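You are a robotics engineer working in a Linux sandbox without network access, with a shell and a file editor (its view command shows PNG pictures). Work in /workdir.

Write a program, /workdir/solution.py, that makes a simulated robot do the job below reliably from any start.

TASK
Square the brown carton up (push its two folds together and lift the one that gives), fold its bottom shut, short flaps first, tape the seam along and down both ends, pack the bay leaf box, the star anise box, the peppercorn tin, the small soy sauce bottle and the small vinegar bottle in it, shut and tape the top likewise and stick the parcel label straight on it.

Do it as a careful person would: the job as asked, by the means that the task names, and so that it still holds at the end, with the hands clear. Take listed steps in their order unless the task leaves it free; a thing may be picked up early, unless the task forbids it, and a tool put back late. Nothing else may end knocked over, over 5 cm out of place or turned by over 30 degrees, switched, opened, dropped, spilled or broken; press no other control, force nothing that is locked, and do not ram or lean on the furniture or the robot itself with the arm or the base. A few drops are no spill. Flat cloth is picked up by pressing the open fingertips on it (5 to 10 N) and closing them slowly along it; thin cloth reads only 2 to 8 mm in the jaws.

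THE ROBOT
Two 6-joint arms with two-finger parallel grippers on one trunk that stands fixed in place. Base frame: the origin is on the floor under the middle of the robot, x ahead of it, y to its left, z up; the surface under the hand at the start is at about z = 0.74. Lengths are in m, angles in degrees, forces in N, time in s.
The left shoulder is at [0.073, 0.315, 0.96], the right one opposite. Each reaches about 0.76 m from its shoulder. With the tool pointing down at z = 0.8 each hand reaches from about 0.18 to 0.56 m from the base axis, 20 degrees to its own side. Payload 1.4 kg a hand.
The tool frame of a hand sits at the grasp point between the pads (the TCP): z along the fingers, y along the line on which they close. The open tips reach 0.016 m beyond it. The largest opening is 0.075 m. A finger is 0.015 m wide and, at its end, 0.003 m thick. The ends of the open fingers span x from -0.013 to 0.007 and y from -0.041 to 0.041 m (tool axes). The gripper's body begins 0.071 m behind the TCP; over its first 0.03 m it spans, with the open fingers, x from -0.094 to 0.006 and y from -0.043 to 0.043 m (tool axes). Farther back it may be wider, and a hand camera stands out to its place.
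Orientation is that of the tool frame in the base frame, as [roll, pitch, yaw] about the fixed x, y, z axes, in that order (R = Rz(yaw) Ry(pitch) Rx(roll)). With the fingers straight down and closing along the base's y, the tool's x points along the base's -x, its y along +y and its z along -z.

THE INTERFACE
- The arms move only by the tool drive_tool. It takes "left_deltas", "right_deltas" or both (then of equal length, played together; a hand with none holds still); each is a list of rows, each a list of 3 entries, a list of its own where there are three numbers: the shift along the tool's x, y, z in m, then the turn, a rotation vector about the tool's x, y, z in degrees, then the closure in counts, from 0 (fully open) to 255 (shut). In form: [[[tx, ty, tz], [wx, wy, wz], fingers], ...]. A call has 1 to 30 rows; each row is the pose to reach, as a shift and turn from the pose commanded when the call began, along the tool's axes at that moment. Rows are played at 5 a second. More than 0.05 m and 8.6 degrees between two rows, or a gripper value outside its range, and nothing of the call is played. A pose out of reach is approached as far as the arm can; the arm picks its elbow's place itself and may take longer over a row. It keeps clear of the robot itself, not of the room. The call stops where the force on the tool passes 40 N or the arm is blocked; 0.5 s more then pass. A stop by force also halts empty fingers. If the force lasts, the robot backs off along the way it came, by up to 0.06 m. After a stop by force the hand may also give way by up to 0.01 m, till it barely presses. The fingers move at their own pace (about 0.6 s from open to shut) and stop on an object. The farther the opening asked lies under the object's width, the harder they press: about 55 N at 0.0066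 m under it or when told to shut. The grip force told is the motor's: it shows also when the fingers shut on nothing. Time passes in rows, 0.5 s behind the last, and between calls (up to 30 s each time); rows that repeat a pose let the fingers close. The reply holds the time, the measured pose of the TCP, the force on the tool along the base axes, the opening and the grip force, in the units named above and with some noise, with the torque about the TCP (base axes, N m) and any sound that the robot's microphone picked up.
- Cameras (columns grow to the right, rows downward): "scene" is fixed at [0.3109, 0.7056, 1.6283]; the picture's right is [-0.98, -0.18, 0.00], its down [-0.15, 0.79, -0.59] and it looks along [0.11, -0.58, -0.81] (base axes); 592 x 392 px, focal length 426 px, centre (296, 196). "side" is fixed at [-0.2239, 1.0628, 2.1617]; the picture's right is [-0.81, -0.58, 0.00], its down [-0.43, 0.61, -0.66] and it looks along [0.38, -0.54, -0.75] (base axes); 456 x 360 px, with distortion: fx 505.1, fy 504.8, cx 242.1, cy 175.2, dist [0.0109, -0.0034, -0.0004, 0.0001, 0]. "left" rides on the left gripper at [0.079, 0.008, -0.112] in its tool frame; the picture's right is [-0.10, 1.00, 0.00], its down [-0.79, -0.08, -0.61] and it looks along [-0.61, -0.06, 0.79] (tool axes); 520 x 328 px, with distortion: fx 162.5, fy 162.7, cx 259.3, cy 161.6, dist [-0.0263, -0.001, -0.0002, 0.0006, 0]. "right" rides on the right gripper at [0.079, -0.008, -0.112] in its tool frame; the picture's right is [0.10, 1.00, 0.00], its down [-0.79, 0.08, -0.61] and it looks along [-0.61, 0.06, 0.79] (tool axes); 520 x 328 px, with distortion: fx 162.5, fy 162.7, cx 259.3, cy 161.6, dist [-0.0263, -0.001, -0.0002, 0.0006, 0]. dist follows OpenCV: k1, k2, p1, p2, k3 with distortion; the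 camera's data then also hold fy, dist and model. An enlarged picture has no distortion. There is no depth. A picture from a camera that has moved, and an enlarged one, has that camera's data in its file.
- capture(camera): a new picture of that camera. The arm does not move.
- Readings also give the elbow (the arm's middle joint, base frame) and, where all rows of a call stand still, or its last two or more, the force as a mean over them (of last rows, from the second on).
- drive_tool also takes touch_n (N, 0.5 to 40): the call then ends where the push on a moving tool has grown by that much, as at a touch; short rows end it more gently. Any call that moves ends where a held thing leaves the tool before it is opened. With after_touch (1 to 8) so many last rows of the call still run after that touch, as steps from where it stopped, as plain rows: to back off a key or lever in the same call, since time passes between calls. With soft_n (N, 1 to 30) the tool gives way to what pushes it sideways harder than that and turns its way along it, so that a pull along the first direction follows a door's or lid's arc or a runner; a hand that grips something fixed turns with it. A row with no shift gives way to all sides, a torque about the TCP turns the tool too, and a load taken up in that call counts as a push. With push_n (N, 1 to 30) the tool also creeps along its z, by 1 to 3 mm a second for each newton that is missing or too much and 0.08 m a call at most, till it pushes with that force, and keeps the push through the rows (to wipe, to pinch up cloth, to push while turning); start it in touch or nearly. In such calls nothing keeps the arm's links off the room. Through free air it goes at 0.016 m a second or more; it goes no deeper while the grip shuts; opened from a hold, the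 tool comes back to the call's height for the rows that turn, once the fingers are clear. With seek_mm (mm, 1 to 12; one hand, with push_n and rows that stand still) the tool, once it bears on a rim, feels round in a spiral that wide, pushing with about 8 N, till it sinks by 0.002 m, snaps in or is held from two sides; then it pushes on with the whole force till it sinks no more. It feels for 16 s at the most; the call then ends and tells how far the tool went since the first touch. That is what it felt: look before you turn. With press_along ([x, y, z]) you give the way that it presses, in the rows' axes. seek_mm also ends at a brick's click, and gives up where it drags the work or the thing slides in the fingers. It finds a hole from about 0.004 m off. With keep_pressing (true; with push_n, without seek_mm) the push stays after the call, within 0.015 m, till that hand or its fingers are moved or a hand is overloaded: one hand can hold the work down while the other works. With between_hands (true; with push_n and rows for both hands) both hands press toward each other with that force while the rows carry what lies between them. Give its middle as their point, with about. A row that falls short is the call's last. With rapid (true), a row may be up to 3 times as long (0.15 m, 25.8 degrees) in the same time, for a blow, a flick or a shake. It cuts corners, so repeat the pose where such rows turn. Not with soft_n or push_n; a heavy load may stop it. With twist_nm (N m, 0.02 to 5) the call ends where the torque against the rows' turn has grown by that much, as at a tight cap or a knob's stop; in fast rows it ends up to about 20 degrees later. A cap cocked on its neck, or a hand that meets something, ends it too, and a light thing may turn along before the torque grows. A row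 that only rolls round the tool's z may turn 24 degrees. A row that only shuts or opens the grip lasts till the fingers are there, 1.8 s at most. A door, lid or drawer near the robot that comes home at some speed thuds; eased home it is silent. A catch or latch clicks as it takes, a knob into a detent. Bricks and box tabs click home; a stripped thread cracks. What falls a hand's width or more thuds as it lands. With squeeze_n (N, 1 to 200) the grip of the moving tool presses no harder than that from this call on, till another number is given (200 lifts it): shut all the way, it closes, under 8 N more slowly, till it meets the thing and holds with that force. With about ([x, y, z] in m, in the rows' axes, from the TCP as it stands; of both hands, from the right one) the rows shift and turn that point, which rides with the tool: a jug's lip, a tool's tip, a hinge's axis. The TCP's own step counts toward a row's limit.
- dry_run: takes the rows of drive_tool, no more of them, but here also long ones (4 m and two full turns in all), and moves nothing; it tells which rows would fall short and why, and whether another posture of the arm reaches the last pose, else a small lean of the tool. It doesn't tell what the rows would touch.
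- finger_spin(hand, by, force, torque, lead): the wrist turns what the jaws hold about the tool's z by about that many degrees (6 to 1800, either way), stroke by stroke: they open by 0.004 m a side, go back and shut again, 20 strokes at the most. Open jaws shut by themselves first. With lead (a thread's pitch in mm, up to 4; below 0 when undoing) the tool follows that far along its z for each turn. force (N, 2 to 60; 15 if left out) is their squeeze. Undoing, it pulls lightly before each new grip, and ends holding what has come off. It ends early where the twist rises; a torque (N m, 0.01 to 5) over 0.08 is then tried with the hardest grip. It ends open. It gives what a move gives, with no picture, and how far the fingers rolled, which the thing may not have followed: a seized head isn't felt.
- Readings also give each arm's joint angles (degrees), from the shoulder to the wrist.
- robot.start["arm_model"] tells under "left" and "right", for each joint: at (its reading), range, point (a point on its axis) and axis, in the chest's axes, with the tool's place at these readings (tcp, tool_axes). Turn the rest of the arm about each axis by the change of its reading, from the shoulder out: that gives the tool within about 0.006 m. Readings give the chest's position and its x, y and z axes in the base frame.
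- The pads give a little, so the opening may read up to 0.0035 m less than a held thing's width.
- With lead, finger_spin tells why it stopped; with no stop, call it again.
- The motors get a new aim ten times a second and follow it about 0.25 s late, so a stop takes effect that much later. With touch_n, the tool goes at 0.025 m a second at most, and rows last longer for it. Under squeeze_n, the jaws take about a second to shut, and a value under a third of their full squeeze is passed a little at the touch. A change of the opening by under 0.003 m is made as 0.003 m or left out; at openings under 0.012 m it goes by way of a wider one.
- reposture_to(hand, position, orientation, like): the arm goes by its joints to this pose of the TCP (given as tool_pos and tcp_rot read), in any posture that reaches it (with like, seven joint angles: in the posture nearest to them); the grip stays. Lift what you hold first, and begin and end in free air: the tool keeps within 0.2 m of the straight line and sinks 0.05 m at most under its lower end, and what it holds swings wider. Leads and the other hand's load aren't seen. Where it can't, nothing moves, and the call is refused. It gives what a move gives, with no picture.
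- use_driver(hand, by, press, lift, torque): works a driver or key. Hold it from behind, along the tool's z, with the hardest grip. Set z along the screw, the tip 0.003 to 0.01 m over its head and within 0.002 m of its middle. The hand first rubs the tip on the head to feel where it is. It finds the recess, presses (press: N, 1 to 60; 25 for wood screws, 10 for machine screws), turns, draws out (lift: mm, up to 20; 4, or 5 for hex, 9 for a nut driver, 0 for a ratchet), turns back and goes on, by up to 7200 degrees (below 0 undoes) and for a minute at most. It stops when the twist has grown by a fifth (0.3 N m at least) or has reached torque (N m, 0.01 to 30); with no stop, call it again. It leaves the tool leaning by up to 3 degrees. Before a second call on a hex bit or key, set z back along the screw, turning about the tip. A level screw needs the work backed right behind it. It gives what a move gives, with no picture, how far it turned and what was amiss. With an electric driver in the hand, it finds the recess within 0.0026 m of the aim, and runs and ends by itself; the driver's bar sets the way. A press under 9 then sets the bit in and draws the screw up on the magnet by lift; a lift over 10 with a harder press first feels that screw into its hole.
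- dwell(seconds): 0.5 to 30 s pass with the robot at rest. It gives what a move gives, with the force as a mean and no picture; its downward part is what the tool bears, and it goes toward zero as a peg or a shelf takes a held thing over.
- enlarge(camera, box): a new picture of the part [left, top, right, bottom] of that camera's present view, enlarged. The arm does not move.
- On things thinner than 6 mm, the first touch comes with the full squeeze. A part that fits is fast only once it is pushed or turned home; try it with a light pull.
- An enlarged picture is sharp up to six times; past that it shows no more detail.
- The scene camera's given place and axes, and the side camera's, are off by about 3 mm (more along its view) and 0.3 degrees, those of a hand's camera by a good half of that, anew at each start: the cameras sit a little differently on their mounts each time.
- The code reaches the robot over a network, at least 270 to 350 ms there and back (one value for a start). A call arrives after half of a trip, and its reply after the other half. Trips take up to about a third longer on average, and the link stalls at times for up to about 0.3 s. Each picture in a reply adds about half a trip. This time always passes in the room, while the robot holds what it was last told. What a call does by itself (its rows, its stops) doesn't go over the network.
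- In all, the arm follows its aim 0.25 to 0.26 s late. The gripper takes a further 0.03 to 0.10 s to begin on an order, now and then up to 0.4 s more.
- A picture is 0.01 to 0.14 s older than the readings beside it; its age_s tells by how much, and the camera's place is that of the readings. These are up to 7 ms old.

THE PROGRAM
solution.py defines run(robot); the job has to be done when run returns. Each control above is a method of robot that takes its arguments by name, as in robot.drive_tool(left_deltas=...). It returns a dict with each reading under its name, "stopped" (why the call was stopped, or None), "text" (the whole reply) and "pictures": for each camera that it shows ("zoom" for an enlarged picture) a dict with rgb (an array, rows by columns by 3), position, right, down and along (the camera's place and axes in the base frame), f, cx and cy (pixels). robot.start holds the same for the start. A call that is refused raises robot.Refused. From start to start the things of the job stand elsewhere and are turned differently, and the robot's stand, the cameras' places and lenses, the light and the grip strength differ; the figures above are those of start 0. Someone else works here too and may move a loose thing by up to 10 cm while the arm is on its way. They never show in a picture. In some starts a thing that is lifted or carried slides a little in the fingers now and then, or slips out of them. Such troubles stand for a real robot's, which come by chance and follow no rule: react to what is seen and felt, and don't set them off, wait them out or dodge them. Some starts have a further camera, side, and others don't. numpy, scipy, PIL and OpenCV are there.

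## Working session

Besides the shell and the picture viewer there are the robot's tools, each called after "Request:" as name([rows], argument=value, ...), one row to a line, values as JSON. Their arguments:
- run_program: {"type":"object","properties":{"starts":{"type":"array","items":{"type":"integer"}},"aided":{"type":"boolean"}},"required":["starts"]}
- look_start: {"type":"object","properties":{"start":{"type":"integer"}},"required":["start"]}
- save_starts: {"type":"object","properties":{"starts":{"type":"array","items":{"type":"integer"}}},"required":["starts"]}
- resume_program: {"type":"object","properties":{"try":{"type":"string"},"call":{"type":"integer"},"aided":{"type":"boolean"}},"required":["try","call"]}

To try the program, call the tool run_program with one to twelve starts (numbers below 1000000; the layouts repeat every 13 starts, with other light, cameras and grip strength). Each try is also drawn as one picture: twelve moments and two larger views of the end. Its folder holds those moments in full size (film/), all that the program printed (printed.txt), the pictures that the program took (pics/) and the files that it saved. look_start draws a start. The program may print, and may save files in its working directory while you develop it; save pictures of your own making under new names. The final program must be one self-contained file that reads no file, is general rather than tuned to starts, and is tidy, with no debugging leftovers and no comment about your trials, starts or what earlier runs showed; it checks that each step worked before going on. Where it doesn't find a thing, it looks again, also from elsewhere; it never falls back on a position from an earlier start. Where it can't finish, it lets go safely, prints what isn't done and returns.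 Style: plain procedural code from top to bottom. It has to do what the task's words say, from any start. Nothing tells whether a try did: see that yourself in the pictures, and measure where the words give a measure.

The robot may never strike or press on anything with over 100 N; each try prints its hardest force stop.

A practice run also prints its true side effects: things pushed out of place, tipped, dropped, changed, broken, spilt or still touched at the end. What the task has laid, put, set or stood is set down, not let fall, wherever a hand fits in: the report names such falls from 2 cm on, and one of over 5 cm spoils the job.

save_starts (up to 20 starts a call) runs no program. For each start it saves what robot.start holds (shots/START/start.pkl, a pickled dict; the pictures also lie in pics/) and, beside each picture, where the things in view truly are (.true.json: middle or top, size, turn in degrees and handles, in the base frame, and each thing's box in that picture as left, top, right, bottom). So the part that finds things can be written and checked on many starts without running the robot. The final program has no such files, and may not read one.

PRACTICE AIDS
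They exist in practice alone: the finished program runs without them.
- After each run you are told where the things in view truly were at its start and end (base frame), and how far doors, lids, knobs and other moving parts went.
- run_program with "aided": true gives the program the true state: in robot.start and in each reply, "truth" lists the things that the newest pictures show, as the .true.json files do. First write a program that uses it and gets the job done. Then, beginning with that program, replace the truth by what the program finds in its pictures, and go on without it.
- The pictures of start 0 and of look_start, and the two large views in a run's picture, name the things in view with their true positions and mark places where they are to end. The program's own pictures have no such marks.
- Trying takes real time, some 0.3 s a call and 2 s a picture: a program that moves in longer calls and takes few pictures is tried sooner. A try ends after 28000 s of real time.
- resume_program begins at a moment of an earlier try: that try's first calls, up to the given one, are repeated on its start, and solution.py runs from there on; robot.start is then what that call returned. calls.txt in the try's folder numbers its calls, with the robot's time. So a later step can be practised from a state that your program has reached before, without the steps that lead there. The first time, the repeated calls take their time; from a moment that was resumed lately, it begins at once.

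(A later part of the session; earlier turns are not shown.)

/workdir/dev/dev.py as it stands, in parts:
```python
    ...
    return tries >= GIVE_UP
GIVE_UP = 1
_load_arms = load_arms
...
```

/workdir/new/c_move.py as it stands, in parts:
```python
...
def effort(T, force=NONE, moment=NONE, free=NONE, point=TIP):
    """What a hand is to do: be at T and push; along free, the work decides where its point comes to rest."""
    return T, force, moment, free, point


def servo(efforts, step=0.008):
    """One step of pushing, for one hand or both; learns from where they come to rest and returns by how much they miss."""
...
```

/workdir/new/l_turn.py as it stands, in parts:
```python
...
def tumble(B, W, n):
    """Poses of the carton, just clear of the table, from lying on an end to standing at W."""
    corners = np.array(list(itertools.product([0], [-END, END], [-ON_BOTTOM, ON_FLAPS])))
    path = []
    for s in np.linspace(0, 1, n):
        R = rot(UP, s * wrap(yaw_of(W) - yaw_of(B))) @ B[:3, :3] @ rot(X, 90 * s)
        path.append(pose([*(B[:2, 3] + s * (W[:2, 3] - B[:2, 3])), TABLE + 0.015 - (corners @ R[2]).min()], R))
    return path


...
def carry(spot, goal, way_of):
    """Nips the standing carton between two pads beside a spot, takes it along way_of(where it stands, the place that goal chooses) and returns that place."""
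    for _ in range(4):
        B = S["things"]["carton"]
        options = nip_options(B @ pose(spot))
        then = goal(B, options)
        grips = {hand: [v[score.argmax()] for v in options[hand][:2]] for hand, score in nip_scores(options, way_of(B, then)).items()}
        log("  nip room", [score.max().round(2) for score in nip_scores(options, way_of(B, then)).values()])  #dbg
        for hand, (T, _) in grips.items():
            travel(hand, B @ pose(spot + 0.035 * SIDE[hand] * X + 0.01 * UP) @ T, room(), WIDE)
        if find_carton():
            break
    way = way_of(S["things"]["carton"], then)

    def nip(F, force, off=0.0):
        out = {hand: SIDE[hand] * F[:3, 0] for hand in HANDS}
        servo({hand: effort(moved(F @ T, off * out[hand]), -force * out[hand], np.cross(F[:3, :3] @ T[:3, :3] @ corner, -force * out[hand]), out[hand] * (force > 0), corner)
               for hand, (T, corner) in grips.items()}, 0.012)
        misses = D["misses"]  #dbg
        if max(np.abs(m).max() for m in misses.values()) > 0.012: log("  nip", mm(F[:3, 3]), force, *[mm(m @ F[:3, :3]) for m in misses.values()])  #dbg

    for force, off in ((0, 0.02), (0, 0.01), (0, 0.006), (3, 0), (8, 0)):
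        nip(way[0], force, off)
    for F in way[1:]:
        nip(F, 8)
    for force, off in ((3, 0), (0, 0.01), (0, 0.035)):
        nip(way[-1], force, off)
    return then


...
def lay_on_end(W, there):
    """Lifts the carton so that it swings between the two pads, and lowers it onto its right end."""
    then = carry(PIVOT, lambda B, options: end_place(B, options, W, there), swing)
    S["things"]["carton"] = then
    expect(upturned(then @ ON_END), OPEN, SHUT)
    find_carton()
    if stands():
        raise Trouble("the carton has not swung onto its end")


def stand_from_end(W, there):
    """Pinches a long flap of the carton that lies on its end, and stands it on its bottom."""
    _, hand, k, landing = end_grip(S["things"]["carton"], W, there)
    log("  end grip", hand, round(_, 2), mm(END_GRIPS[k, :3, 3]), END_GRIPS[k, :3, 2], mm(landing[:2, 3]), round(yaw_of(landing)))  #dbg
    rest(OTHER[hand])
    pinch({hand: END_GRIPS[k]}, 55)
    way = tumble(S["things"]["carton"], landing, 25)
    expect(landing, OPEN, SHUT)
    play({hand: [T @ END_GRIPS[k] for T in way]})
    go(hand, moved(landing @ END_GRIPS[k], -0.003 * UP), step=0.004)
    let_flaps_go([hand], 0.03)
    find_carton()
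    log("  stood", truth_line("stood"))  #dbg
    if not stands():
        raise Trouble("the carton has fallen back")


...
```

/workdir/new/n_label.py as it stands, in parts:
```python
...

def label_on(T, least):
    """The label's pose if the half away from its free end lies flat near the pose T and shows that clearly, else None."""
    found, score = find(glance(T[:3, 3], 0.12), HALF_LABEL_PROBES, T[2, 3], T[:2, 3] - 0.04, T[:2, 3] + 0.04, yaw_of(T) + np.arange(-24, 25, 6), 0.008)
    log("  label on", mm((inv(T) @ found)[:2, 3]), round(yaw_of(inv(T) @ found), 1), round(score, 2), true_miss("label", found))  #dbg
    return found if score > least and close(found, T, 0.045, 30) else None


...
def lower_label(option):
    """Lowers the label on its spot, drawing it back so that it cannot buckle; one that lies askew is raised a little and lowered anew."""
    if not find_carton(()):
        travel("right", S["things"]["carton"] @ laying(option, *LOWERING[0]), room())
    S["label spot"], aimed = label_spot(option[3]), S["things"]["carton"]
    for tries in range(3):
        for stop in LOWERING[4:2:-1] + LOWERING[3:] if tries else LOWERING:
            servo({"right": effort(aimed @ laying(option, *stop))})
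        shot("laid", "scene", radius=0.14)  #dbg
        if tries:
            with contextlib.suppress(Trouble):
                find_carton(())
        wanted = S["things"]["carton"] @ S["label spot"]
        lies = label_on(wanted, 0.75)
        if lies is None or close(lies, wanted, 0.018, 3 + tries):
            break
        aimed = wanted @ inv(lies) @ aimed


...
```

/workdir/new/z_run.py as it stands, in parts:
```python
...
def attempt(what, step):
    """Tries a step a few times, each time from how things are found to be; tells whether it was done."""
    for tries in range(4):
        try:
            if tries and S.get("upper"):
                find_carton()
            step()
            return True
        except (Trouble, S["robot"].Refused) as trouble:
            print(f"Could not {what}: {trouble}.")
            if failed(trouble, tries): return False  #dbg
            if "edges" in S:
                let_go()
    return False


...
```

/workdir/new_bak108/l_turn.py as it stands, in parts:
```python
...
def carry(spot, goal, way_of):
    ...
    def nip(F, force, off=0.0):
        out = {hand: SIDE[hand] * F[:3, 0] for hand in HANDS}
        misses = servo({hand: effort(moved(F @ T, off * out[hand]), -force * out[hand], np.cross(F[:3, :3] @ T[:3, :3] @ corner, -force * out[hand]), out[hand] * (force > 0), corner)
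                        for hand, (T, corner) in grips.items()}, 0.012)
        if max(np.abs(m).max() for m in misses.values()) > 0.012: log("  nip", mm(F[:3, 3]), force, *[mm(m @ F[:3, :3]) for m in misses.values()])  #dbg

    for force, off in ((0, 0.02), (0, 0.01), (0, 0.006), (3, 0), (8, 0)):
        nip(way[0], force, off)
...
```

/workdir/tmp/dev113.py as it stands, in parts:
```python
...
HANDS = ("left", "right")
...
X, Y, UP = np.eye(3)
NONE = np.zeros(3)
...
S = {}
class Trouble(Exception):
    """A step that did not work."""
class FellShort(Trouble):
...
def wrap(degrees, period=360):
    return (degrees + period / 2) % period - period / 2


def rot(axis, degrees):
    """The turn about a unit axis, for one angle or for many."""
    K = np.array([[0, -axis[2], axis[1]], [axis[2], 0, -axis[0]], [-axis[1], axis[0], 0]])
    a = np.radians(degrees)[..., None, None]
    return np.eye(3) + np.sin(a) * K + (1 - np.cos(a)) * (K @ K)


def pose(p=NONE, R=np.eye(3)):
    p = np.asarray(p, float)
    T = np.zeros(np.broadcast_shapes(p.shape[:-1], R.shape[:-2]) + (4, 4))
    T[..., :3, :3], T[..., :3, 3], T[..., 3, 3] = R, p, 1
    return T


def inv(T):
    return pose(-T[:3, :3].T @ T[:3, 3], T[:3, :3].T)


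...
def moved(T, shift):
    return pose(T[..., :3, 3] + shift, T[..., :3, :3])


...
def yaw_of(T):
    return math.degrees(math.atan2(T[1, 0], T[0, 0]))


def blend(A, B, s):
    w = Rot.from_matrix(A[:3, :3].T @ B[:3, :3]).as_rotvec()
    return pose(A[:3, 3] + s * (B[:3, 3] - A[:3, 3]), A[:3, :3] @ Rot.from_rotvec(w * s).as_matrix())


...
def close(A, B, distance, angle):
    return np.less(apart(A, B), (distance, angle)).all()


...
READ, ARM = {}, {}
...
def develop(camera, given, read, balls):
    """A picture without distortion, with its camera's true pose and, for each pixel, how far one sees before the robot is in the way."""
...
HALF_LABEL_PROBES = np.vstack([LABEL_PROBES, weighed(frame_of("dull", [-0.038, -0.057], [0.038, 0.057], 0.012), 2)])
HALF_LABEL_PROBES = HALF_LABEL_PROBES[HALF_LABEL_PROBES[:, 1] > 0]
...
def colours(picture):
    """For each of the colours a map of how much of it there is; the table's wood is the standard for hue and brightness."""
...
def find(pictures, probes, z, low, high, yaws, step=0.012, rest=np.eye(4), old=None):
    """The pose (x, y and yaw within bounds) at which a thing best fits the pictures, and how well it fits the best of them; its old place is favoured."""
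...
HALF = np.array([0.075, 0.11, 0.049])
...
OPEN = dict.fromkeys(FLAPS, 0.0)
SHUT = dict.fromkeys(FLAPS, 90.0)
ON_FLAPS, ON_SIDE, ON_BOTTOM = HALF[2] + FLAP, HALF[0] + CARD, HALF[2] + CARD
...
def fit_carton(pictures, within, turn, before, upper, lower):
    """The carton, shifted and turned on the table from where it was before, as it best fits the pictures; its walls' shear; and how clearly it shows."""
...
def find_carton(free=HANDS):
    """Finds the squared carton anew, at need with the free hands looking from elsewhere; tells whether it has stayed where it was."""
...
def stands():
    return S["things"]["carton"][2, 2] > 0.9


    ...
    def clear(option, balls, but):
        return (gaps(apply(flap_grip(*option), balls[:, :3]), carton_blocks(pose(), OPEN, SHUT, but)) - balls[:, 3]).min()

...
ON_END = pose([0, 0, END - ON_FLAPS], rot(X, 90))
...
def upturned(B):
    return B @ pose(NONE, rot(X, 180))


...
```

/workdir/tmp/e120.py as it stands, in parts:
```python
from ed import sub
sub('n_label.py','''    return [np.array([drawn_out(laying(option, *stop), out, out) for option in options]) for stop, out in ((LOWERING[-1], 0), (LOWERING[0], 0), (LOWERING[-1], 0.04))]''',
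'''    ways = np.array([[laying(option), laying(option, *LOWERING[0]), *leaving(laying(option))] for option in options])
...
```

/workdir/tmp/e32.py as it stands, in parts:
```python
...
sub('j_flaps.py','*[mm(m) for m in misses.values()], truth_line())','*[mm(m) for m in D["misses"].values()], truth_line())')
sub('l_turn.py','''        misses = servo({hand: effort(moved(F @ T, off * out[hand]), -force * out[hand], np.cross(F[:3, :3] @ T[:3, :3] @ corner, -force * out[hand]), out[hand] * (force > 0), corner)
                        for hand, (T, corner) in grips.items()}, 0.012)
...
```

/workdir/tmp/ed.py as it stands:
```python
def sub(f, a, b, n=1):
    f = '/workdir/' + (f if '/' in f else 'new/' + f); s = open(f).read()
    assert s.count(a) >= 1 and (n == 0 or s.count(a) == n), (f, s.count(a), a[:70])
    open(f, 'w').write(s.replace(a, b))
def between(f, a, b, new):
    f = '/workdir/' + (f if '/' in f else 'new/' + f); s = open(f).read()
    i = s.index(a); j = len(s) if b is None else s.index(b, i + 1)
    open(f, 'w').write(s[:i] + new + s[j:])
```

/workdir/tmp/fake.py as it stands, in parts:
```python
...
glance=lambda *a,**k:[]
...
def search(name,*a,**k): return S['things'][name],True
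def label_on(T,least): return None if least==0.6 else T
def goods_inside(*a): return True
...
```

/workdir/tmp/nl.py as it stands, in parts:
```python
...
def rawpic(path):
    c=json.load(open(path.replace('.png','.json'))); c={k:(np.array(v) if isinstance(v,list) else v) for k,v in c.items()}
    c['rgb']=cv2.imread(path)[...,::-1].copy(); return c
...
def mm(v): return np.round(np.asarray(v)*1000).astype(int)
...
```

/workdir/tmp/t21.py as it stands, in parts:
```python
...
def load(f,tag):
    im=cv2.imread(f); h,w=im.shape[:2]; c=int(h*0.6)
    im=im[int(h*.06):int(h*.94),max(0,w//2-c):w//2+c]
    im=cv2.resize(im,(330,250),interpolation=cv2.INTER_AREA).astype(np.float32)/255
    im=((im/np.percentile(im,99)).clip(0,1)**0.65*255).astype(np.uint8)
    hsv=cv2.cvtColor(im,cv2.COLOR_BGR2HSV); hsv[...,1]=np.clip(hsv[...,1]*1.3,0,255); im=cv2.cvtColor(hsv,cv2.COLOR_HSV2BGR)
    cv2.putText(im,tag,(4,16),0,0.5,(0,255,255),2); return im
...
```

```bash
cd /workdir && grep -n "def record" -A14 dev/dev.py | cut -c1-220; grep -n "def carton_seen" -A14 dev/dev.py | cut -c1-240; cat tmp/nl.py | head -30 | cut -c1-200; sed -n 135,209p new/m_pack.py | grep -n "def pack\b" -A40 | cut -c1-200; ls runs/118_*/rec* | wc -l
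```

```text
66:def record(tag, pictures):
67-    D["n"] += 1
68-    pickle.dump(dict(tag=tag, pictures=[{k: v for k, v in p.items() if k != "colours"} for p in pictures], truth=D["recent"], shift=D["shift"], true=true_carton() if aided() and S["upper"] else None, all=D["truth"],
69-                     S={k: S.get(k) for k in ("things", "upper", "lower", "edges", "wood")}), open(f"rec{D['n']:02d}.pkl", "wb"))
70-def skip(n):
71-    if n == 0 and RESUME:
72-        robot = S["robot"]; state, arm, read, d = pickle.load(open(f"/workdir/runs/{RESUME[0]}/ck{RESUME[1]}.pkl", "rb"))
73-        S.update(state, robot=robot); ARM.update(arm); READ.update(read); D.update(d, n=0)
74-    if n == 0 and not RESUME: note(S["robot"].start)
75-    return bool(RESUME) and n <= RESUME[1] or n > LAST
76-def checkpoint(n):
77-    wait(0.5); log(f"CHECK {n} {STEPS[n][0]} t={S['reply']['time_s']} cpu={time.process_time():.0f} {time.strftime('%H:%M')} {resource.getrusage(0).ru_maxrss >> 10}MB")
78-    pickle.dump(({k: v for k, v in S.items() if k not in ("robot", "last seen in")}, ARM, READ, D), open(f"ck{n}.pkl", "wb"))
79-def failed(trouble, tries):
80-    log("FAILED", trouble, traceback.format_exc().split("\n")[-12:-2:2])
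100:def carton_seen(pictures, B, fits):
101-    before = S["things"]["carton"]; T = true_carton() if aided() else None; best = max(fits, key=lambda f: f[2])
102-    miss = "" if T is None else f"miss {mm(B[:2, 3] - T[:2, 3])} {rotvec(B[:3, :3] @ T[:3, :3].T)[2]:.0f}"
103-    log("  carton", mm(B[:2, 3]), "moved", mm(B[:2, 3] - before[:2, 3]), round(apart(before, B)[1]), f"sh={best[1]:.0f}" * bool(abs(best[1]) > 2), *D.pop("fits"), miss, "" if best[2] > 0.13 else "UNCLEAR", "" if best is fits[0] else "OT
104-    if best[2] < 0.17 or best is not fits[0] or T is not None and apart(B, T)[0] > 0.008: record(traceback.extract_stack()[-3].name, pictures)
105-_glance = glance
106-def glance(*a, **k):
107-    D["recent"] = {}
108-    return _glance(*a, **k)
109-def search_seen(name, pictures, T, score):
110-    t = D["truth"].get(TRUE_NAMES.get(name, name))
111-    if "feeder" in S["things"] and (score < 0.5 or t and np.linalg.norm(T[:2, 3] - t["centre"][:2] - D["shift"][:2]) > 0.01): record(name, pictures)
112-_open_cameras = open_cameras
113-def open_cameras():
114-    _open_cameras()
import glob,pickle,json,sys,time,os
for f in sorted(glob.glob('/workdir/new/[a-y]_*.py')): exec(compile(open(f).read(),f,'exec'))
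np.set_printoptions(precision=3,suppress=True,linewidth=220)
log=print; D={}
st=pickle.load(open('/workdir/shots/0/start.pkl','rb')); load_arms(st)
def layout(n):
    D={}
    for f in glob.glob(f'/workdir/shots/{n}/pics/*.true.json'):
        for t in json.load(open(f))['things']: D[t['name']]=t
    if 'brown carton' not in D:
        t=D['brown carton inside']; D['brown carton']=dict(centre=list(np.round(np.array(t['top'])+rot(UP,t['yaw']+90)@[0.044,0,-0.076],3)),yaw=t['yaw'])
    return D
def rawpic(path):
    c=json.load(open(path.replace('.png','.json'))); c={k:(np.array(v) if isinstance(v,list) else v) for k,v in c.items()}
    c['rgb']=cv2.imread(path)[...,::-1].copy(); return c
LAY=pickle.load(open('/workdir/tmp/L.pkl','rb'))
def lay_things(n):
    D=LAY[n]; t=D['brown carton']; C=placed(*t['centre'][:2],TABLE,t['yaw']+90); TH={'carton':C}
    g=D.get('red tape gun'); TH['gun']=placed(*g['centre'][:2],GUN_LYING,g['yaw']) if g else C@placed(0,-0.345,0.029,0)
    l=D['parcel label']; TH['label']=placed(*l['centre'][:2],0.815,l['yaw'])
    TH['board']=pickle.load(open('/workdir/tmp/boards.pkl','rb'))[n]
    for k,gd in GOODS.items():
        if k in D: TH[k]=placed(*D[k]['centre'][:2],0.744+gd['size'][2]/2,D[k]['yaw'])
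    return TH
def lay_blocks(TH,but=()):
    bl=[block(pose(),[0.2,-1,0.6],[1.2,1,TABLE]),block(TH['label'],[-0.06,-0.03,-0.075],[0.06,0.087,0.0]),block(TH['label'],[-0.038,-0.057,-0.002],[0.038,0,0.0]),block(TH['board'],[-0.16,-0.21,-0.05],
    bl[-1]=block(TH['board'],[-0.212,0,-0.1],[0.212,0.305,0.003])
    if 'gun' not in but: bl+=gun_blocks(TH['gun'])
    return bl+[block(TH[k],-g['size']/2,g['size']/2) for k,g in GOODS.items() if k in TH and k not in but]
def mm(v): return np.round(np.asarray(v)*1000).astype(int)
53:def pack():
54-    rest("right")
55-    if S.get("last good") in S["things"]:
56-        find_lost(S["last good"])
57-    for _ in range(16):
58-        places = {name: place for name, place in S["slots"].items() if name in S["things"]}
59-        if not places:
60-            return rest("left")
61-        name = S["last good"] = next_good(places)
62-        pack_good(name, *places[name])
63-    raise Trouble("the goods are not where they seem to be")
64-
65-
66-def packing_place():
67-    """Where the open carton can be packed without being in the way of the goods, and both its short flaps can be gripped."""
68-    places, blocks = S.setdefault("slots", slots()), room("carton", *GOODS)
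69-    takes = [frames @ grips for name in places if name in S["things"] for frames, grips, _ in [ways_to_take(name, np.array([good_grip(name, lean) for lean in (10, 25, 40)]))]]
70-
71-    def further(B):
72-        return min([ease("left", T, blocks + [block(B, [-ON_SIDE, -END, -0.1], [ON_SIDE, END, ON_FLAPS])], (), WIDE, spare=0.03).max() for T in takes] + [between_arms(B)])
73-
74-    needs = [("left", entry(P, grip)[k], girth(name, grip) + 0.01, None) for name, (P, grip) in places.items() for k in (-1, 2, 0)]
75-    return best_place(needs + SLIDING_NEEDS, ON_BOTTOM, np.arange(10, 81, 10), further)[0]
45
```

```bash
cd /workdir/tmp && cat > t118.py <<'E'
exec(open('/workdir/tmp/nl.py').read())
for f in sorted(glob.glob('/workdir/runs/1[01][0-9]_start*/rec*.pkl')):
    if os.path.getsize(f)>6e7: continue
    r=pickle.load(open(f,'rb'))
    if r['tag'] not in ('lay_on_end',) and '118_start1009' not in f: continue
    S.update(r['S']); B=S['things']['carton']; P=r['pictures']
    if B[2,2]>0.9: then=B
    else: then=B@pose(NONE,rot(X,180))@inv(ON_END); 
    ways=[(upturned(then@ON_END),OPEN,SHUT),(then,SHUT,OPEN),(moved(then,(ON_BOTTOM-ON_FLAPS)*UP),OPEN,SHUT)]
    D.clear(); fits=[fit_carton(P,0.13,32,*w) for w in ways]
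    print(f[14:],r['tag'],len(P),D['fits'],[mm(x[0][:2,3]-then[:2,3]) for x in fits], 'true z-axis', None if r['true'] is None else r['true'][:3,2].round(1))
E
OMP_NUM_THREADS=1 timeout 550 python3 t118.py 2>&1 | cut -c1-220
```

```text
103_start57/rec12.pkl lay_on_end 3 ['0.26/0.57/202', '0.07/0.21/301', '0.06/0.16/268'] [array([-2,  7]), array([-12,   0]), array([ 3, 21])] true z-axis [-0.7  0.7 -0. ]
103_start58/rec06.pkl lay_on_end 4 ['0.09/0.45/336', '0.05/0.11/355', '0.05/0.06/377'] [array([  7, -13]), array([106, 107]), array([-31,  18])] true z-axis [-1.   0.2 -0. ]
103_start60/rec17.pkl lay_on_end 3 ['0.23/0.51/189', '0.12/0.01/177', '0.06/0.19/350'] [array([-5, -2]), array([ -46, -103]), array([124,  32])] true z-axis [-0.9 -0.5 -0. ]
103_start62/rec08.pkl lay_on_end 3 ['0.14/0.27/221', '0.08/0.26/303', '0.07/0.08/262'] [array([ -6, -10]), array([-44,  43]), array([ 51, -12])] true z-axis [-0.8  0.6 -0. ]
107_start77/rec03.pkl lay_on_end 3 ['0.16/0.25/196', '0.10/0.29/249', '0.08/0.22/254'] [array([-4,  0]), array([-64, -13]), array([-65, -14])] true z-axis [-1.  -0.3 -0. ]
118_start1009/rec01.pkl survey 22 ['0.05/0.23/931', '0.03/0.10/1083', '0.03/0.14/1225'] [array([-127, -118]), array([-122, -134]), array([ 78, 104])] true z-axis None
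118_start1009/rec02.pkl lay_on_end 3 ['0.11/0.18/138', '0.15/0.49/157', '0.18/0.52/176'] [array([-70, -22]), array([-106,  -65]), array([-107,  -66])] true z-axis [-0.8  0.6 -0. ]
118_start1009/rec03.pkl carry 3 ['0.08/0.09/292', '0.15/0.39/390', '0.24/1.00/337'] [array([83, 69]), array([-1, -1]), array([-2, -2])] true z-axis [0. 0. 1.]
118_start1009/rec04.pkl lay_on_end 3 ['0.09/0.08/163', '0.15/0.48/225', '0.18/0.62/182'] [array([-45, -32]), array([-76, -82]), array([-78, -82])] true z-axis [-0.9  0.5 -0. ]
118_start1012/rec09.pkl lay_on_end 3 ['0.19/0.29/168', '0.11/0.18/220', '0.07/0.02/346'] [array([-8, -2]), array([-64, -23]), array([128,   8])] true z-axis [-0.9 -0.3 -0. ]
```

```bash
cd /workdir && sed -n 88,150p new/j_flaps.py | cut -c1-220; cat mk.py | head -50
```

```text
        let_flaps_go(grips, 0.045)
    raise Trouble("a flap of the carton could not be gripped")


def let_flaps_go(hands, opening, back=0.06):
    S["opening"].update(dict.fromkeys(hands, opening))
    play({hand: [told(hand)] * 2 for hand in hands})
    together({hand: [backed(told(hand), back)] for hand in hands}, 0.015)


def slide_to(W):
    """Pinches both short flaps, which squares the open carton, and slides it to W."""
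    pinch(SHORT_GRIPS, 30)
    for T in line(S["things"]["carton"], W, 0.02, 5.0) + [W]:
        servo({hand: effort(T @ SHORT_GRIPS[hand], -1.5 * UP, free=UP) for hand in HANDS})
    S["things"]["carton"] = W
    log("  placed", mm(W[:3, 3]), round(yaw_of(W)), truth_line("placed"))  #dbg


def push_short_flap(hand, angles, held):
    """Folds the short flap that a hand pinches with the pad of its outer finger, while the other hand holds the carton at the pose held."""
    B = S["things"]["carton"]
    jaws(hand, PAD_GAP)
    go(hand, B @ pad_pose(hand, 0, 0.019), step=0.012)
    S["trim"][hand] = NONE
    for angle in angles:
        force = -np.interp(angle, [0, 12, 40, 75, 100, 140], [0, 1.5, 6.5, 6.5, 5, 5.5]) * (B @ flap_frame(hand, angle))[:3, 1]
        servo({hand: effort(B @ pad_pose(hand, angle), force), OTHER[hand]: effort(held, -2 * UP - force * (X + Y), free=UP)})
        if angle in (48, angles[-1]): log("  push", hand, angle, *[mm(m) for m in D["misses"].values()], truth_line())  #dbg
    S["upper"][hand] = 90


def pinch_long_flap(name):
    """Pinches a long flap at its left corner; returns the tool's pose in that flap's frame."""
    grip = corner_grip(name, S["upper"][name], S["slant"])
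    pinch({"left": grip}, 55)
    B, F = S["things"]["carton"], flap_frame(name, S["upper"][name])
    miss = (B @ F)[:3, :3].T @ (here("left")[:3, 3] - (B @ grip)[:3, 3])
    S["things"]["carton"] = moved(B, miss[1] * (B @ F)[:3, 1] * (X + Y))
    return moved(inv(F) @ grip, miss * (X + UP))


def drag(name, grip, W):
    """Slides the carton to W by the long flap that the left hand pinches, and lets that go."""
    play({"left": [T @ flap_frame(name, S["upper"][name]) @ grip for T in line(S["things"]["carton"], W, 0.008, 2.5)]})
    S["things"]["carton"] = W
    let_flaps_go(["left"], 0.025, 0.038)
    go("left", moved(told("left"), 0.045 * UP), step=0.015)


def roll_long_flap(name, grip, angles, most=0):
    """Turns the long flap that the left hand pinches through angles, pressing the carton down; most is how far it has been bent before."""
    path = []
    for angle in angles:
        most, F = max(most, angle), S["things"]["carton"] @ flap_frame(name, angle)
        moment = max(0, min(0.4, 0.015 * most) - 0.0125 * (most - angle))
        path.append(pushing("left", F @ grip, -18 * moment * UP, F[:3, 0] * moment * (1 - 18 * grip[2, 3] * sin(angle))))
    play({"left": path})
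    log("  roll", name, angle, mm(here("left")[:3, 3] - (F @ grip)[:3, 3]), rotvec((F @ grip)[:3, :3].T @ here("left")[:3, :3]).round(), truth_line())  #dbg
    S["upper"][name] = angle


def crease_long_flap(name, grip, start):
#!/usr/bin/env python3
"""mk.py [-r try ckpt] [-l last] [-q] [extra files]  |  mk.py final"""
import sys,glob,re,py_compile
a=sys.argv[1:]; resume=None; last=99; chatty=True; extra=[]
final=a==['final']
while a and not final:
    x=a.pop(0)
    if x=='-r': resume=(glob.glob('/workdir/runs/'+a.pop(0)+'*')[0].split('/')[-1],int(a.pop(0)))
    elif x=='-l': last=int(a.pop(0))
    elif x=='-q': chatty=False
    else: extra.append(x)
src=''.join(open(f).read() for f in sorted(glob.glob('/workdir/new/[a-y]_*.py'))); run=open('/workdir/new/z_run.py').read()
if final: out=''.join(l for l in (src+run).splitlines(True) if '#dbg' not in l)
else: out=src+f'RESUME={resume!r}; LAST={last}; CHATTY={chatty}\n'+open('/workdir/dev/dev.py').read()+run+''.join(open(f).read() for f in extra)
open('/workdir/solution.py','w').write(out); py_compile.compile('/workdir/solution.py',doraise=True)
if resume:
    t=re.search(rf'CHECK {resume[1]} .* t=([\d.]+)',open(f'/workdir/runs/{resume[0]}/log.txt').read()).group(1)
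    print(resume[0],[l.strip() for l in open(f'/workdir/runs/{resume[0]}/calls.txt') if abs(float(l.split()[1])-float(t))<0.11])
```

```bash
cd /workdir/tmp && cat > e121.py <<'E'
from ed import sub
sub('l_turn.py','''    """Poses of the carton, just clear of the table, from lying on an end to standing at W."""''','''    """Poses of the carton, just clear of the table, from lying on an end, or standing elsewhere, to standing at W."""''')
sub('l_turn.py','''@ B[:3, :3] @ rot(X, 90 * s)''','''@ B[:3, :3] @ rot(X, 90 * s * (B[2, 2] < 0.5))''')
sub('l_turn.py','''        servo({hand: effort(moved(F @ T, off * out[hand]), -force * out[hand], np.cross(F[:3, :3] @ T[:3, :3] @ corner, -force * out[hand]), out[hand] * (force > 0), corner)
               for hand, (T, corner) in grips.items()}, 0.012)
        misses = D["misses"]  #dbg
        if max(np.abs(m).max() for m in misses.values()) > 0.012: log("  nip", mm(F[:3, 3]), force, *[mm(m @ F[:3, :3]) for m in misses.values()])  #dbg
''','''        misses = servo({hand: effort(moved(F @ T, off * out[hand]), -force * out[hand], np.cross(F[:3, :3] @ T[:3, :3] @ corner, -force * out[hand]),
                                     out[hand] * (force > 0), corner) for hand, (T, corner) in grips.items()}, 0.012)
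        if max(np.abs(m).max() for m in misses.values()) > 0.012: log("  nip", mm(F[:3, 3]), force, *[mm(m @ F[:3, :3]) for m in misses.values()])  #dbg
        return np.mean([miss[2] for miss in misses.values()])
''')
sub('l_turn.py','''    for F in way[1:]:
        nip(F, 8)
    for force, off in ((3, 0), (0, 0.01), (0, 0.035)):
        nip(way[-1], force, off)
''','''    raised = 0.0
    for F in way[1:]:
        high = nip(moved(F, raised * UP), 8)
        if high > 0.016:  # the carton holds the hands up, and bearing down on it would kick it away
            raised += high - 0.008
            S["trim"] = {hand: trim * (X + Y) for hand, trim in S["trim"].items()}
    for force, off in ((3, 0), (0, 0.01), (0, 0.035)):
        nip(moved(way[-1], raised * UP), force, off)
''')
sub('l_turn.py','''    """Lifts the carton so that it swings between the two pads, and lowers it onto its right end."""''','''    """Lifts the carton so that it swings between the two pads, and lowers it onto its right end; it may go on over onto its bottom."""''')
sub('l_turn.py','''    find_carton()
    if stands():
        raise Trouble("the carton has not swung onto its end")''','''    S["other_ways"].append((moved(then, (ON_BOTTOM - ON_FLAPS) * UP), OPEN, SHUT))
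    find_carton()
    if S["upper"] == SHUT:
        raise Trouble("the carton has not swung onto its end")''')
sub('l_turn.py','''    """Pinches a long flap of the carton that lies on its end, and stands it on its bottom."""''','''    """Pinches a long flap of the carton and stands it on its bottom where both hands reach it."""''')
sub('l_turn.py','''    if not stands():
        stand_from_end(W, there)
''','''    if "landed" not in S:
        stand_from_end(W, there)
        S["landed"] = True
''')
sub('z_run.py','''    for tries in range(4):''','''    for tries in range(6):''')
E
python3 e121.py; cat > t119.py <<'E'
exec(open('/workdir/tmp/nl.py').read())
log=lambda *a:None
for f in sorted(glob.glob('/workdir/runs/117_start*/trials.pkl')):
    ck=pickle.load(open(os.path.dirname(f)+'/ck2.pkl','rb')); S.update(ck[0])
    for t in pickle.load(open(f,'rb')):
        if t['tag'] not in ('drag20/10',): continue
        L=t['L']; P=[dict(p,colours=colours(p)) for p in t['pictures']]; true=wrap(t['truth']['yaw']-yaw_of(L))
        out=[]
        for pics in (P[:-1],P[-1:]):
          for slope in (0,0.07,0.14):
            pr=HALF_LABEL_PROBES.copy(); pr[:,2]+=slope*np.maximum(0.057-pr[:,1],0)
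            F,sc=find(pics,pr,L[2,3],L[:2,3]-0.04,L[:2,3]+0.04,yaw_of(L)+np.arange(-24,25,6),0.008)
            out.append('%5.1f/%.2f'%(wrap(yaw_of(inv(L)@F)-true),sc))
        print(f[18:27],len(P),t['option'],*out)
E
OMP_NUM_THREADS=1 timeout 550 python3 t119.py 2>&1 | cut -c1-220; grep -n "def look(" -A28 /workdir/new/*.py | cut -d- -f3- | cut -c1-200
```

```text
Traceback (most recent call last):
  File "/workdir/tmp/t119.py", line 4, in <module>
    ck=pickle.load(open(os.path.dirname(f)+'/ck2.pkl','rb')); S.update(ck[0])
                   ~~~~^^^^^^^^^^^^^^^^^^^^^^^^^^^^^^^^^^^^
FileNotFoundError: [Errno 2] No such file or directory: '/workdir/runs/117_start1011/ck2.pkl'
/workdir/new/d_see.py:54:def look(camera, middle=None, radius=0.2):
    """A new picture; a fixed camera is enlarged on a place if one is given."""
    if middle is None or camera in HANDS:
        reply = S["robot"].capture(camera=camera)
        given = reply["pictures"][camera]
    else:
        whole = S["whole"][camera]
        uv, distance = project(whole, middle)
        size = np.array(whole["size"], float)
        half = size / 2 * min(2 * whole["f"] * radius / distance / size[1], 0.99)
        uv = np.clip(uv - whole["shift"], half, size - half)
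        reply = S["robot"].enlarge(camera=camera, box=[round(v) for v in np.r_[uv - half, uv + half]])
        given = reply["pictures"]["zoom"]
    picture = develop(camera, given, read_pose(camera) if camera in HANDS else None, robot_balls())
    after_look(reply, picture)  #dbg
    return picture


def project(picture, points):
    """Pixels and distances of points."""
    d = (np.asarray(points) - picture["T"][:3, 3]) @ picture["T"][:3, :3]
    return picture["centre"] + picture["f"] * d[..., :2] / np.maximum(d[..., 2:], 1e-3), np.linalg.norm(d, axis=-1)


def rays(picture, uv):
    xy = (np.asarray(uv) - picture["centre"]) / picture["f"]
    return unit(np.concatenate([xy, np.ones_like(xy[..., :1])], -1)) @ picture["T"][:3, :3].T
```

```bash
cd /workdir/tmp && grep -n "def develop" -A26 /workdir/new/d_see.py | cut -c1-200; grep -n "def colours" -A22 /workdir/new/*.py | cut -d- -f3- | cut -c1-200; grep -n "def find(" -A26 /workdir/new/*.py | cut -d- -f3- | cut -c1-200
```

```text
28:def develop(camera, given, read, balls):
29-    """A picture without distortion, with its camera's true pose and, for each pixel, how far one sees before the robot is in the way."""
30-    rgb, f, cx, cy = np.ascontiguousarray(given["rgb"]), given["f"], given["cx"], given["cy"]
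31-    valid = np.ones(rgb.shape[:2], np.uint8)
32-    if given.get("dist") is not None:
33-        lens = np.array([[f, 0, cx], [0, given["fy"], cy], [0, 0, 1]])
34-        cx, cy, size = cx + 20, cy + 10, (rgb.shape[1] + 40, rgb.shape[0] + 20)
35-        maps = cv2.initUndistortRectifyMap(lens, np.array(given["dist"], float), None, np.array([[f, 0, cx], [0, f, cy], [0, 0, 1]]), size, cv2.CV_32FC1)
36-        rgb, valid = cv2.remap(rgb, *maps, cv2.INTER_CUBIC, borderMode=cv2.BORDER_REPLICATE), cv2.remap(valid, *maps, cv2.INTER_NEAREST)
37-    axes = Rot.from_matrix(np.column_stack([given["right"], given["down"], given["along"]])).as_matrix()
38-    picture = dict(camera=camera, rgb=rgb, f=f, centre=np.array([cx, cy]), given=pose(given["position"], axes), read=read)
39-    picture["T"] = camera_pose(picture)
40-    h, w = valid.shape
41-    ways = rays(picture, np.stack(np.meshgrid(np.arange(0, w, 3) + 1, np.arange(0, h, 3) + 1), -1)).astype(np.float32)
42-    sight = np.full(ways.shape[:2], 9.0, np.float32)
43-    for ball in balls:
44-        to = (ball[:3] - picture["T"][:3, 3]).astype(np.float32)
45-        if to @ to > (ball[3] + 0.03) ** 2:
46-            along = ways @ to
47-            hit = (along > 0) & (to @ to - along ** 2 < (ball[3] + 0.004) ** 2)
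48-            sight[hit] = np.minimum(sight[hit], along[hit])
49-    sight = cv2.erode(sight, np.ones((3, 3), np.uint8)).repeat(3, 0).repeat(3, 1)[:h, :w]
50-    picture["sight"] = sight * cv2.erode(valid, np.ones((5, 5), np.uint8), borderValue=0)
51-    return picture
52-
53-
54-def look(camera, middle=None, radius=0.2):
/workdir/new/e_things.py:85:def colours(picture):
    """For each of the colours a map of how much of it there is; the table's wood is the standard for hue and brightness."""
    if "colours" not in picture:
        logs = np.log(cv2.GaussianBlur(picture["rgb"].astype(np.float32), (0, 0), 0.7) + 8)
        hues = np.dstack([logs[..., 0] - logs[..., 1], logs[..., 2] - logs[..., 1], logs.mean(2)])
        spots = np.column_stack([TABLE_GRID, np.full(len(TABLE_GRID), TABLE)])
        wood = sample(hues, project(picture, spots[in_sight(picture, spots)])[0])
        wood = wood[(np.abs(wood[:, 0] - 0.28) < 0.17) & (np.abs(wood[:, 1] + 0.39) < 0.17)]
        known = S.setdefault("wood", {})
        if len(wood) > 150:
            known[picture["camera"]] = np.r_[np.median(wood[:, :2], 0), np.percentile(wood[:, 2], 60)]
        a, b, light = (hues - known.get(picture["camera"], [0.27, -0.39, 4.8])).astype(np.float32).transpose(2, 0, 1)
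        grey = ramp(np.hypot(a + 0.18, b - 0.29), 0.25, 0.14)
        maps = dict(
            bright=ramp(light, -0.1, 0.2) * ramp(b - a, 0.12, 0.25), white=grey * ramp(light, -0.85, -0.5),
            green=ramp(a, -0.25, -0.38) * ramp(b + a, 0.05, -0.1), blue=ramp(b, 0.42, 0.55) * ramp(a, -0.15, -0.28),
            red=ramp(a, 0.03, 0.15) * ramp(a + b, 0.25, 0.45) * ramp(b - a, 0.4, 0.2), orange=ramp(a, 0.08, 0.2) * ramp(b, 0.25, 0.1),
            roll=ramp(a - b, 0.08, 0.25), purple=ramp(b, 0.38, 0.52) * ramp(a, -0.2, -0.08),
            dark=ramp(light, -0.1, -0.35) * ramp(b, 0, 0.12) * ramp(b, 0.58, 0.45), wood=ramp(np.hypot(a, b), 0.26, 0.14))
        maps["table"] = maps["wood"] * ramp(light, -0.65, -0.4)
        maps["other"] = 1 - maps["white"] * ramp(light, -0.3, 0)
        maps["dull"] = 1 - maps["bright"]
        picture["colours"] = np.vstack([(255 * maps[name]).astype(np.uint8) for name in COLOURS])
/workdir/new/e_things.py:173:def find(pictures, probes, z, low, high, yaws, step=0.012, rest=np.eye(4), old=None):
    """The pose (x, y and yaw within bounds) at which a thing best fits the pictures, and how well it fits the best of them; its old place is favoured."""
    few, numbers = probes[np.random.default_rng(0).choice(len(probes), 100, p=probes[:, 6] / probes[:, 6].sum())], lattice(low, high, step, yaws)
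    few[:, 6] = 1
    views = best_views(pictures, flat_poses(numbers[::37], z)[:, :3, 3], 8)
    parts = np.array_split(flat_poses(numbers, z) @ rest, 1 + len(numbers) // 4000)
    rough = sum(share ** 0.5 * np.concatenate([colour_match(picture, few, T) for T in parts]) for picture, share in views)
    results = []
    for start in peaks(numbers, rough, 4, 2 * step) + peaks(numbers, rough + 9 * beside(numbers, old), old is not None, 0):
        views = best_views(pictures, apply(flat_poses(start[None], z)[0] @ rest, few[:, :3]), 5)

        def score(tries):
            return sum(share * colour_match(picture, probes[::1 + len(probes) // 400], flat_poses(tries, z) @ rest) for picture, share in views)

        results.append(best_of(score, start, [0.6 * step, 0.6 * step, 8 if len(yaws) > 1 else 0.01]))
    D["pooled"] = np.sort([result[1] for result in results])[::-1].round(2)  #dbg
    numbers = max(results, key=lambda result: result[1] + 0.3 * beside(result[0], old))[0]
    T = flat_poses(numbers[None], z) @ rest
    return T[0], max(colour_match(picture, probes, T)[0] for picture in pictures) + 0.25 * beside(numbers, old)


# ---------------------------------------------------------------- the table and the flat carton, seen from above

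CELL, CORNER = 0.002, np.array([0.1, -0.9])
CELLS = CORNER + CELL * np.stack(np.meshgrid(np.arange(340), np.arange(720), indexing="ij"), -1)
```

```bash
cd /workdir/tmp && ls ../runs/118_start1020/pics | sort -n | tail -64 | grep -v json | tr '\n' ' '; ls ../runs/118_start1020/pics | grep true | head -3; cat > t119.py <<'E'
exec(open('/workdir/tmp/nl.py').read())
log=lambda *a:None
for f in sorted(glob.glob('/workdir/runs/117_start*/trials.pkl')):
    S['wood']={}
    for t in pickle.load(open(f,'rb')):
        if t['tag'] not in ('drag20/10',): continue
        L=t['L']; P=t['pictures']; true=wrap(t['truth']['yaw']-yaw_of(L))
        out=[]
        for pics in (P[:-1],P[-1:]):
          for slope in (0,0.07,0.14):
            pr=HALF_LABEL_PROBES.copy(); pr[:,2]+=slope*np.maximum(0.057-pr[:,1],0)
            F,sc=find(pics,pr,L[2,3],L[:2,3]-0.04,L[:2,3]+0.04,yaw_of(L)+np.arange(-24,25,6),0.008)
            out.append('%5.1f/%.2f'%(wrap(yaw_of(inv(L)@F)-true),sc))
        print(f[18:27],len(P),t['option'],*out)
E
OMP_NUM_THREADS=1 timeout 550 python3 t119.py 2>&1 | cut -c1-220
```

```text
934_left.png 935_right.png 936_zoom.png 939_zoom.png 940_right.png 949_zoom.png 950_zoom.png 951_left.png 952_right.png 961_zoom.png 962_zoom.png 963_left.png 964_right.png 972_zoom.png 973_zoom.png 974_left.png 975_right.png 976_zoom.png 977_left.png 978_right.png 986_left.png 1037_zoom.png 1038_left.png 1039_right.png 1040_zoom.png 1041_left.png 1042_right.png 1043_zoom.png 1046_zoom.png 1047_right.png 1060_zoom.png 1061_right.png start1011 2 [-15  -1  40 180]   0.5/0.90   1.3/0.92   2.3/0.90  -0.9/0.97  -1.1/0.97  -1.0/0.97
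start1013 2 [ 45   1  40 180] -25.2/0.29 -33.9/0.30 -35.1/0.30   0.6/0.95   0.4/0.95   1.2/0.95
start1014 3 [ 30   1  32 180]   0.6/0.88  -0.2/0.87   0.1/0.88  -2.1/0.82   0.1/0.82   0.3/0.83
start1015 2 [ 45   1  32 180] -25.4/0.28 -26.8/0.28 -37.8/0.29   1.6/0.86   2.0/0.86   1.7/0.87
start1016 2 [ 45   1  32 180]   0.5/0.79  -0.5/0.78  -2.6/0.75  -0.6/0.94  -1.3/0.96  -1.4/0.96
start1018 2 [ 30   1  32 180]  -2.8/0.89  -0.7/0.89  -1.4/0.87  -1.7/0.84  -1.7/0.84  -1.3/0.84
start1019 3 [-15  -1  40 180]  -1.0/0.94  -0.1/0.94   1.5/0.95  -0.6/0.97  -1.5/0.97  -1.0/0.96
start1020 2 [-30  -1  40 180]  -0.8/0.77   0.2/0.71  -1.6/0.69  -4.5/0.84  -4.3/0.84  -4.2/0.84
```

```bash
cd /workdir/tmp && cat > t120.py <<'E'
exec(open('/workdir/tmp/nl.py').read())
import re
log=lambda *a:None
for d in sorted(glob.glob('/workdir/runs/118_start10[12]*')):
    if not os.path.exists(d+'/ck11.pkl'): continue
    st,arm,read,dd=pickle.load(open(d+'/ck11.pkl','rb')); S.clear(); S.update(st); ARM.update(arm); READ.update(read)
    L=S['things']['carton']@S['label spot']
    fs=sorted(glob.glob(d+'/pics/*.png'),key=lambda f:int(f.split('/')[-1].split('_')[0])); ns=[int(f.split('/')[-1].split('_')[0]) for f in fs]
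    g=max(i for i in range(1,len(ns)) if ns[i]-ns[i-1]>=45)   # the dabs
    groups=[]; 
    for i in range(g-1,g-30,-1):
        if not groups or groups[-1][-1][0]-ns[i]>1: groups.append([])
        groups[-1].append((ns[i],fs[i]))
    groups=[x[::-1] for x in groups[::-1]]
    lines=[l for l in open(d+'/log.txt').read().split('CHECK 10')[1].split('CHECK 11')[0].split('\n') if l.startswith('label on')][1:]
    for line,grp in zip(lines,groups[-1-len(lines):-1]):
        n=[float(x) for x in re.findall(r'-?[\d.]+',line)]; true=n[2]-n[6]
        zs=[f for _,f in grp if 'zoom' in f][-len(S['whole']):]
        P=[develop(c,rawpic(f),None,[]) for c,f in zip(S['whole'],zs)]; out=[]
        for pics in [P]+[[p] for p in P]*(len(P)>1):
          for slope in (0,0.08):
            pr=HALF_LABEL_PROBES.copy(); pr[:,2]+=slope*np.maximum(0.057-pr[:,1],0)
            F,sc=find(pics,pr,L[2,3],L[:2,3]-0.04,L[:2,3]+0.04,yaw_of(L)+np.arange(-24,25,6),0.008)
            out.append('%5.1f/%.2f'%(wrap(yaw_of(inv(L)@F)-true),sc))
        print(d[-4:],grp[0][0],'true %.1f'%true,'was',n[6],n[3],'|',*out)
E
OMP_NUM_THREADS=1 timeout 550 python3 t120.py 2>&1 | cut -c1-220
```

```text
1011 967 true 2.4 was 3.0 0.86 |   1.2/0.86  -1.1/0.86
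1011 978 true -1.9 was 3.0 0.82 |  -1.1/0.87   0.7/0.85
1012 994 true 0.0 was 1.0 0.93 |   0.7/0.94  -3.2/0.91
1013 953 true -0.4 was 6.0 0.65 |  -0.2/0.85  -3.4/0.82
1014 1072 true 3.2 was 1.0 0.88 |   0.6/0.87  -2.6/0.87   0.9/0.68  -3.6/0.73  -0.0/0.89   0.8/0.89
1014 1084 true -0.9 was 2.0 0.82 |   2.7/0.85  -1.9/0.83   1.6/0.72  -0.1/0.63   0.7/0.88   2.9/0.87
1015 963 true 0.3 was 75.0 0.59 |   0.8/0.79  -0.8/0.79
1016 1012 true -1.0 was 2.0 0.68 |   0.4/0.91  -0.9/0.91
1017 1019 true -0.5 was -35.0 0.5 |   1.1/0.65  -6.4/0.66   0.2/0.65  -6.5/0.66  12.3/0.43  10.8/0.42
1018 1018 true 2.2 was 3.0 0.85 |   0.2/0.89   0.6/0.85
1018 1029 true -1.7 was 6.0 0.78 |  -0.6/0.85  -3.5/0.82
1018 1043 true -5.6 was 3.0 0.85 |  -1.1/0.87  -3.5/0.85
1019 998 true 0.5 was 3.0 0.81 |   2.6/0.94   4.0/0.95   3.5/0.79   1.9/0.79   3.3/0.95   4.5/0.95
1019 1010 true -1.9 was 4.0 0.81 |   1.1/0.94   2.8/0.95   1.0/0.81   1.4/0.80   1.5/0.95   3.1/0.95
1020 961 true 2.1 was 6.0 0.9 |   1.8/0.91   4.6/0.92
1020 972 true -5.0 was 7.0 0.89 |   5.5/0.89   4.1/0.89
```

```bash
cd /workdir/tmp && cat > e122.py <<'E'
from ed import sub
sub('n_label.py','''def label_on(T, least):''','''def label_on(T, least, hands=HANDS):''')
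sub('n_label.py','''find(glance(T[:3, 3], 0.12), HALF''','''find(glance(T[:3, 3], 0.12, hands), HALF''')
sub('n_label.py','''        lies = label_on(wanted, 0.75)
        if lies is None or close(lies, wanted, 0.018, 3 + tries):
            break
        aimed = wanted @ inv(lies) @ aimed
''','''        lies = label_on(wanted, 0.75, ())  # the right hand's camera sees its raised end at too flat an angle
        if lies is None or close(lies, wanted, 0.018, 5):
            break
        aimed = blend(aimed, wanted @ inv(lies) @ aimed, 0.7)
''')
E
python3 e122.py; sed -i 's/^def label_on(T,least): /def label_on(T,least,h=0): /' fake.py; cd /workdir; sed -i 's/^GIVE_UP = 1/GIVE_UP = 4/' dev/dev.py; grep -n "settle" -B6 -A6 runs/118_start1011/log.txt | cut -c1-170; grep -n "settle" -B4 -A3 runs/118_start1013/log.txt | cut -c1-170; grep -c FAILED runs/118_*/log.txt | tr '\n' ' '
```

```text
168-took 0.0254 [1 0 0]
169-carton [341 14] moved [-1 1] 0 0.23/0.45/358 miss [-3 0] 0
170-put [1 -2 0] 0.0253
171-in small soy sauce bottle [-1 3 -2] c=[344 14 748] y=210 t=90 lw=90 B:r90 T:l-0,r-1,f0,b-0
172-take bay leaf box score 0.97 tool [0.032 0.642 -0.766]
173-seen bay leaf box [0.433 0.405 0.76 ] 178 1.04 miss [-6 6] 1 [0.75 0.75 0.75 0.71 0.52]
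174:settle left miss [-2 -2 -23] lead [-4 0 -29]
175:settle left miss [-3 -3 -21] lead [-6 -3 -41]
176:settle left miss [-3 -4 -21] lead [-6 -5 -41]
177-took 0.0 [-1 2 -7]
178-seen bay leaf box [0.363 0.442 0.76 ] 164 0.64 miss [-9 6] 1 [0.64 0.63 0.49 0.43 -0.24]
179-take bay leaf box score 0.96 tool [0.176 0.618 -0.766]
180-seen bay leaf box [0.366 0.442 0.76 ] 163 1.04 miss [-6 6] -0 [0.76 0.76 0.76 0.76 0.52]
181-took 0.0469 [-2 -1 -2]
182-carton [341 15] moved [0 1] 0 0.25/0.51/257 miss [-3 1] 0
127-travel left room 0.05 4
128-REACH ["left hand out of reach, approached as far as the arm can: row 1 (row 1: the arm would meet the robot's body; short by 0.01 m and 3.0 degrees)"] [(array([73., 
129-anchored left [0.027 7.558]
130-carton [449 58] moved [0 -3] 1 0.22/0.56/352 miss [6 -4] -0
131:settle left miss [-4 24 -13] lead [-8 23 -12]
132:settle left miss [0 5 9] lead [-6 22 1]
133:settle left miss [-3 3 -1] lead [-8 23 0]
134:settle left miss [-2 4 0] lead [-9 22 0]
135-pinch ('left', 0.0026, array([2, 2, 6])) c=[490 87 861] y=51 t=93 rw=90 B:r90,f90 T:l0,r2,f3,b-0
136-carton [458 40] moved [-2 -40] 1 0.24/0.67/337 0.07/0.12/187 miss [4 -2] 0
137-stood c=[454 42 748] y=164 t=90 rw=90 B:r90,f90 T:l-0,r1,f-1,b-0
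runs/118_start1009/log.txt:2 runs/118_start1010/log.txt:2 runs/118_start1011/log.txt:0 runs/118_start1012/log.txt:0 runs/118_start1013/log.txt:0 runs/118_start1014/log.txt:0 runs/118_start1015/log.txt:0 runs/118_start1016/log.txt:0 runs/118_start1017/log.txt:0 runs/118_start1018/log.txt:0 runs/118_start1019/log.txt:0 runs/118_start1020/log.txt:0 
```

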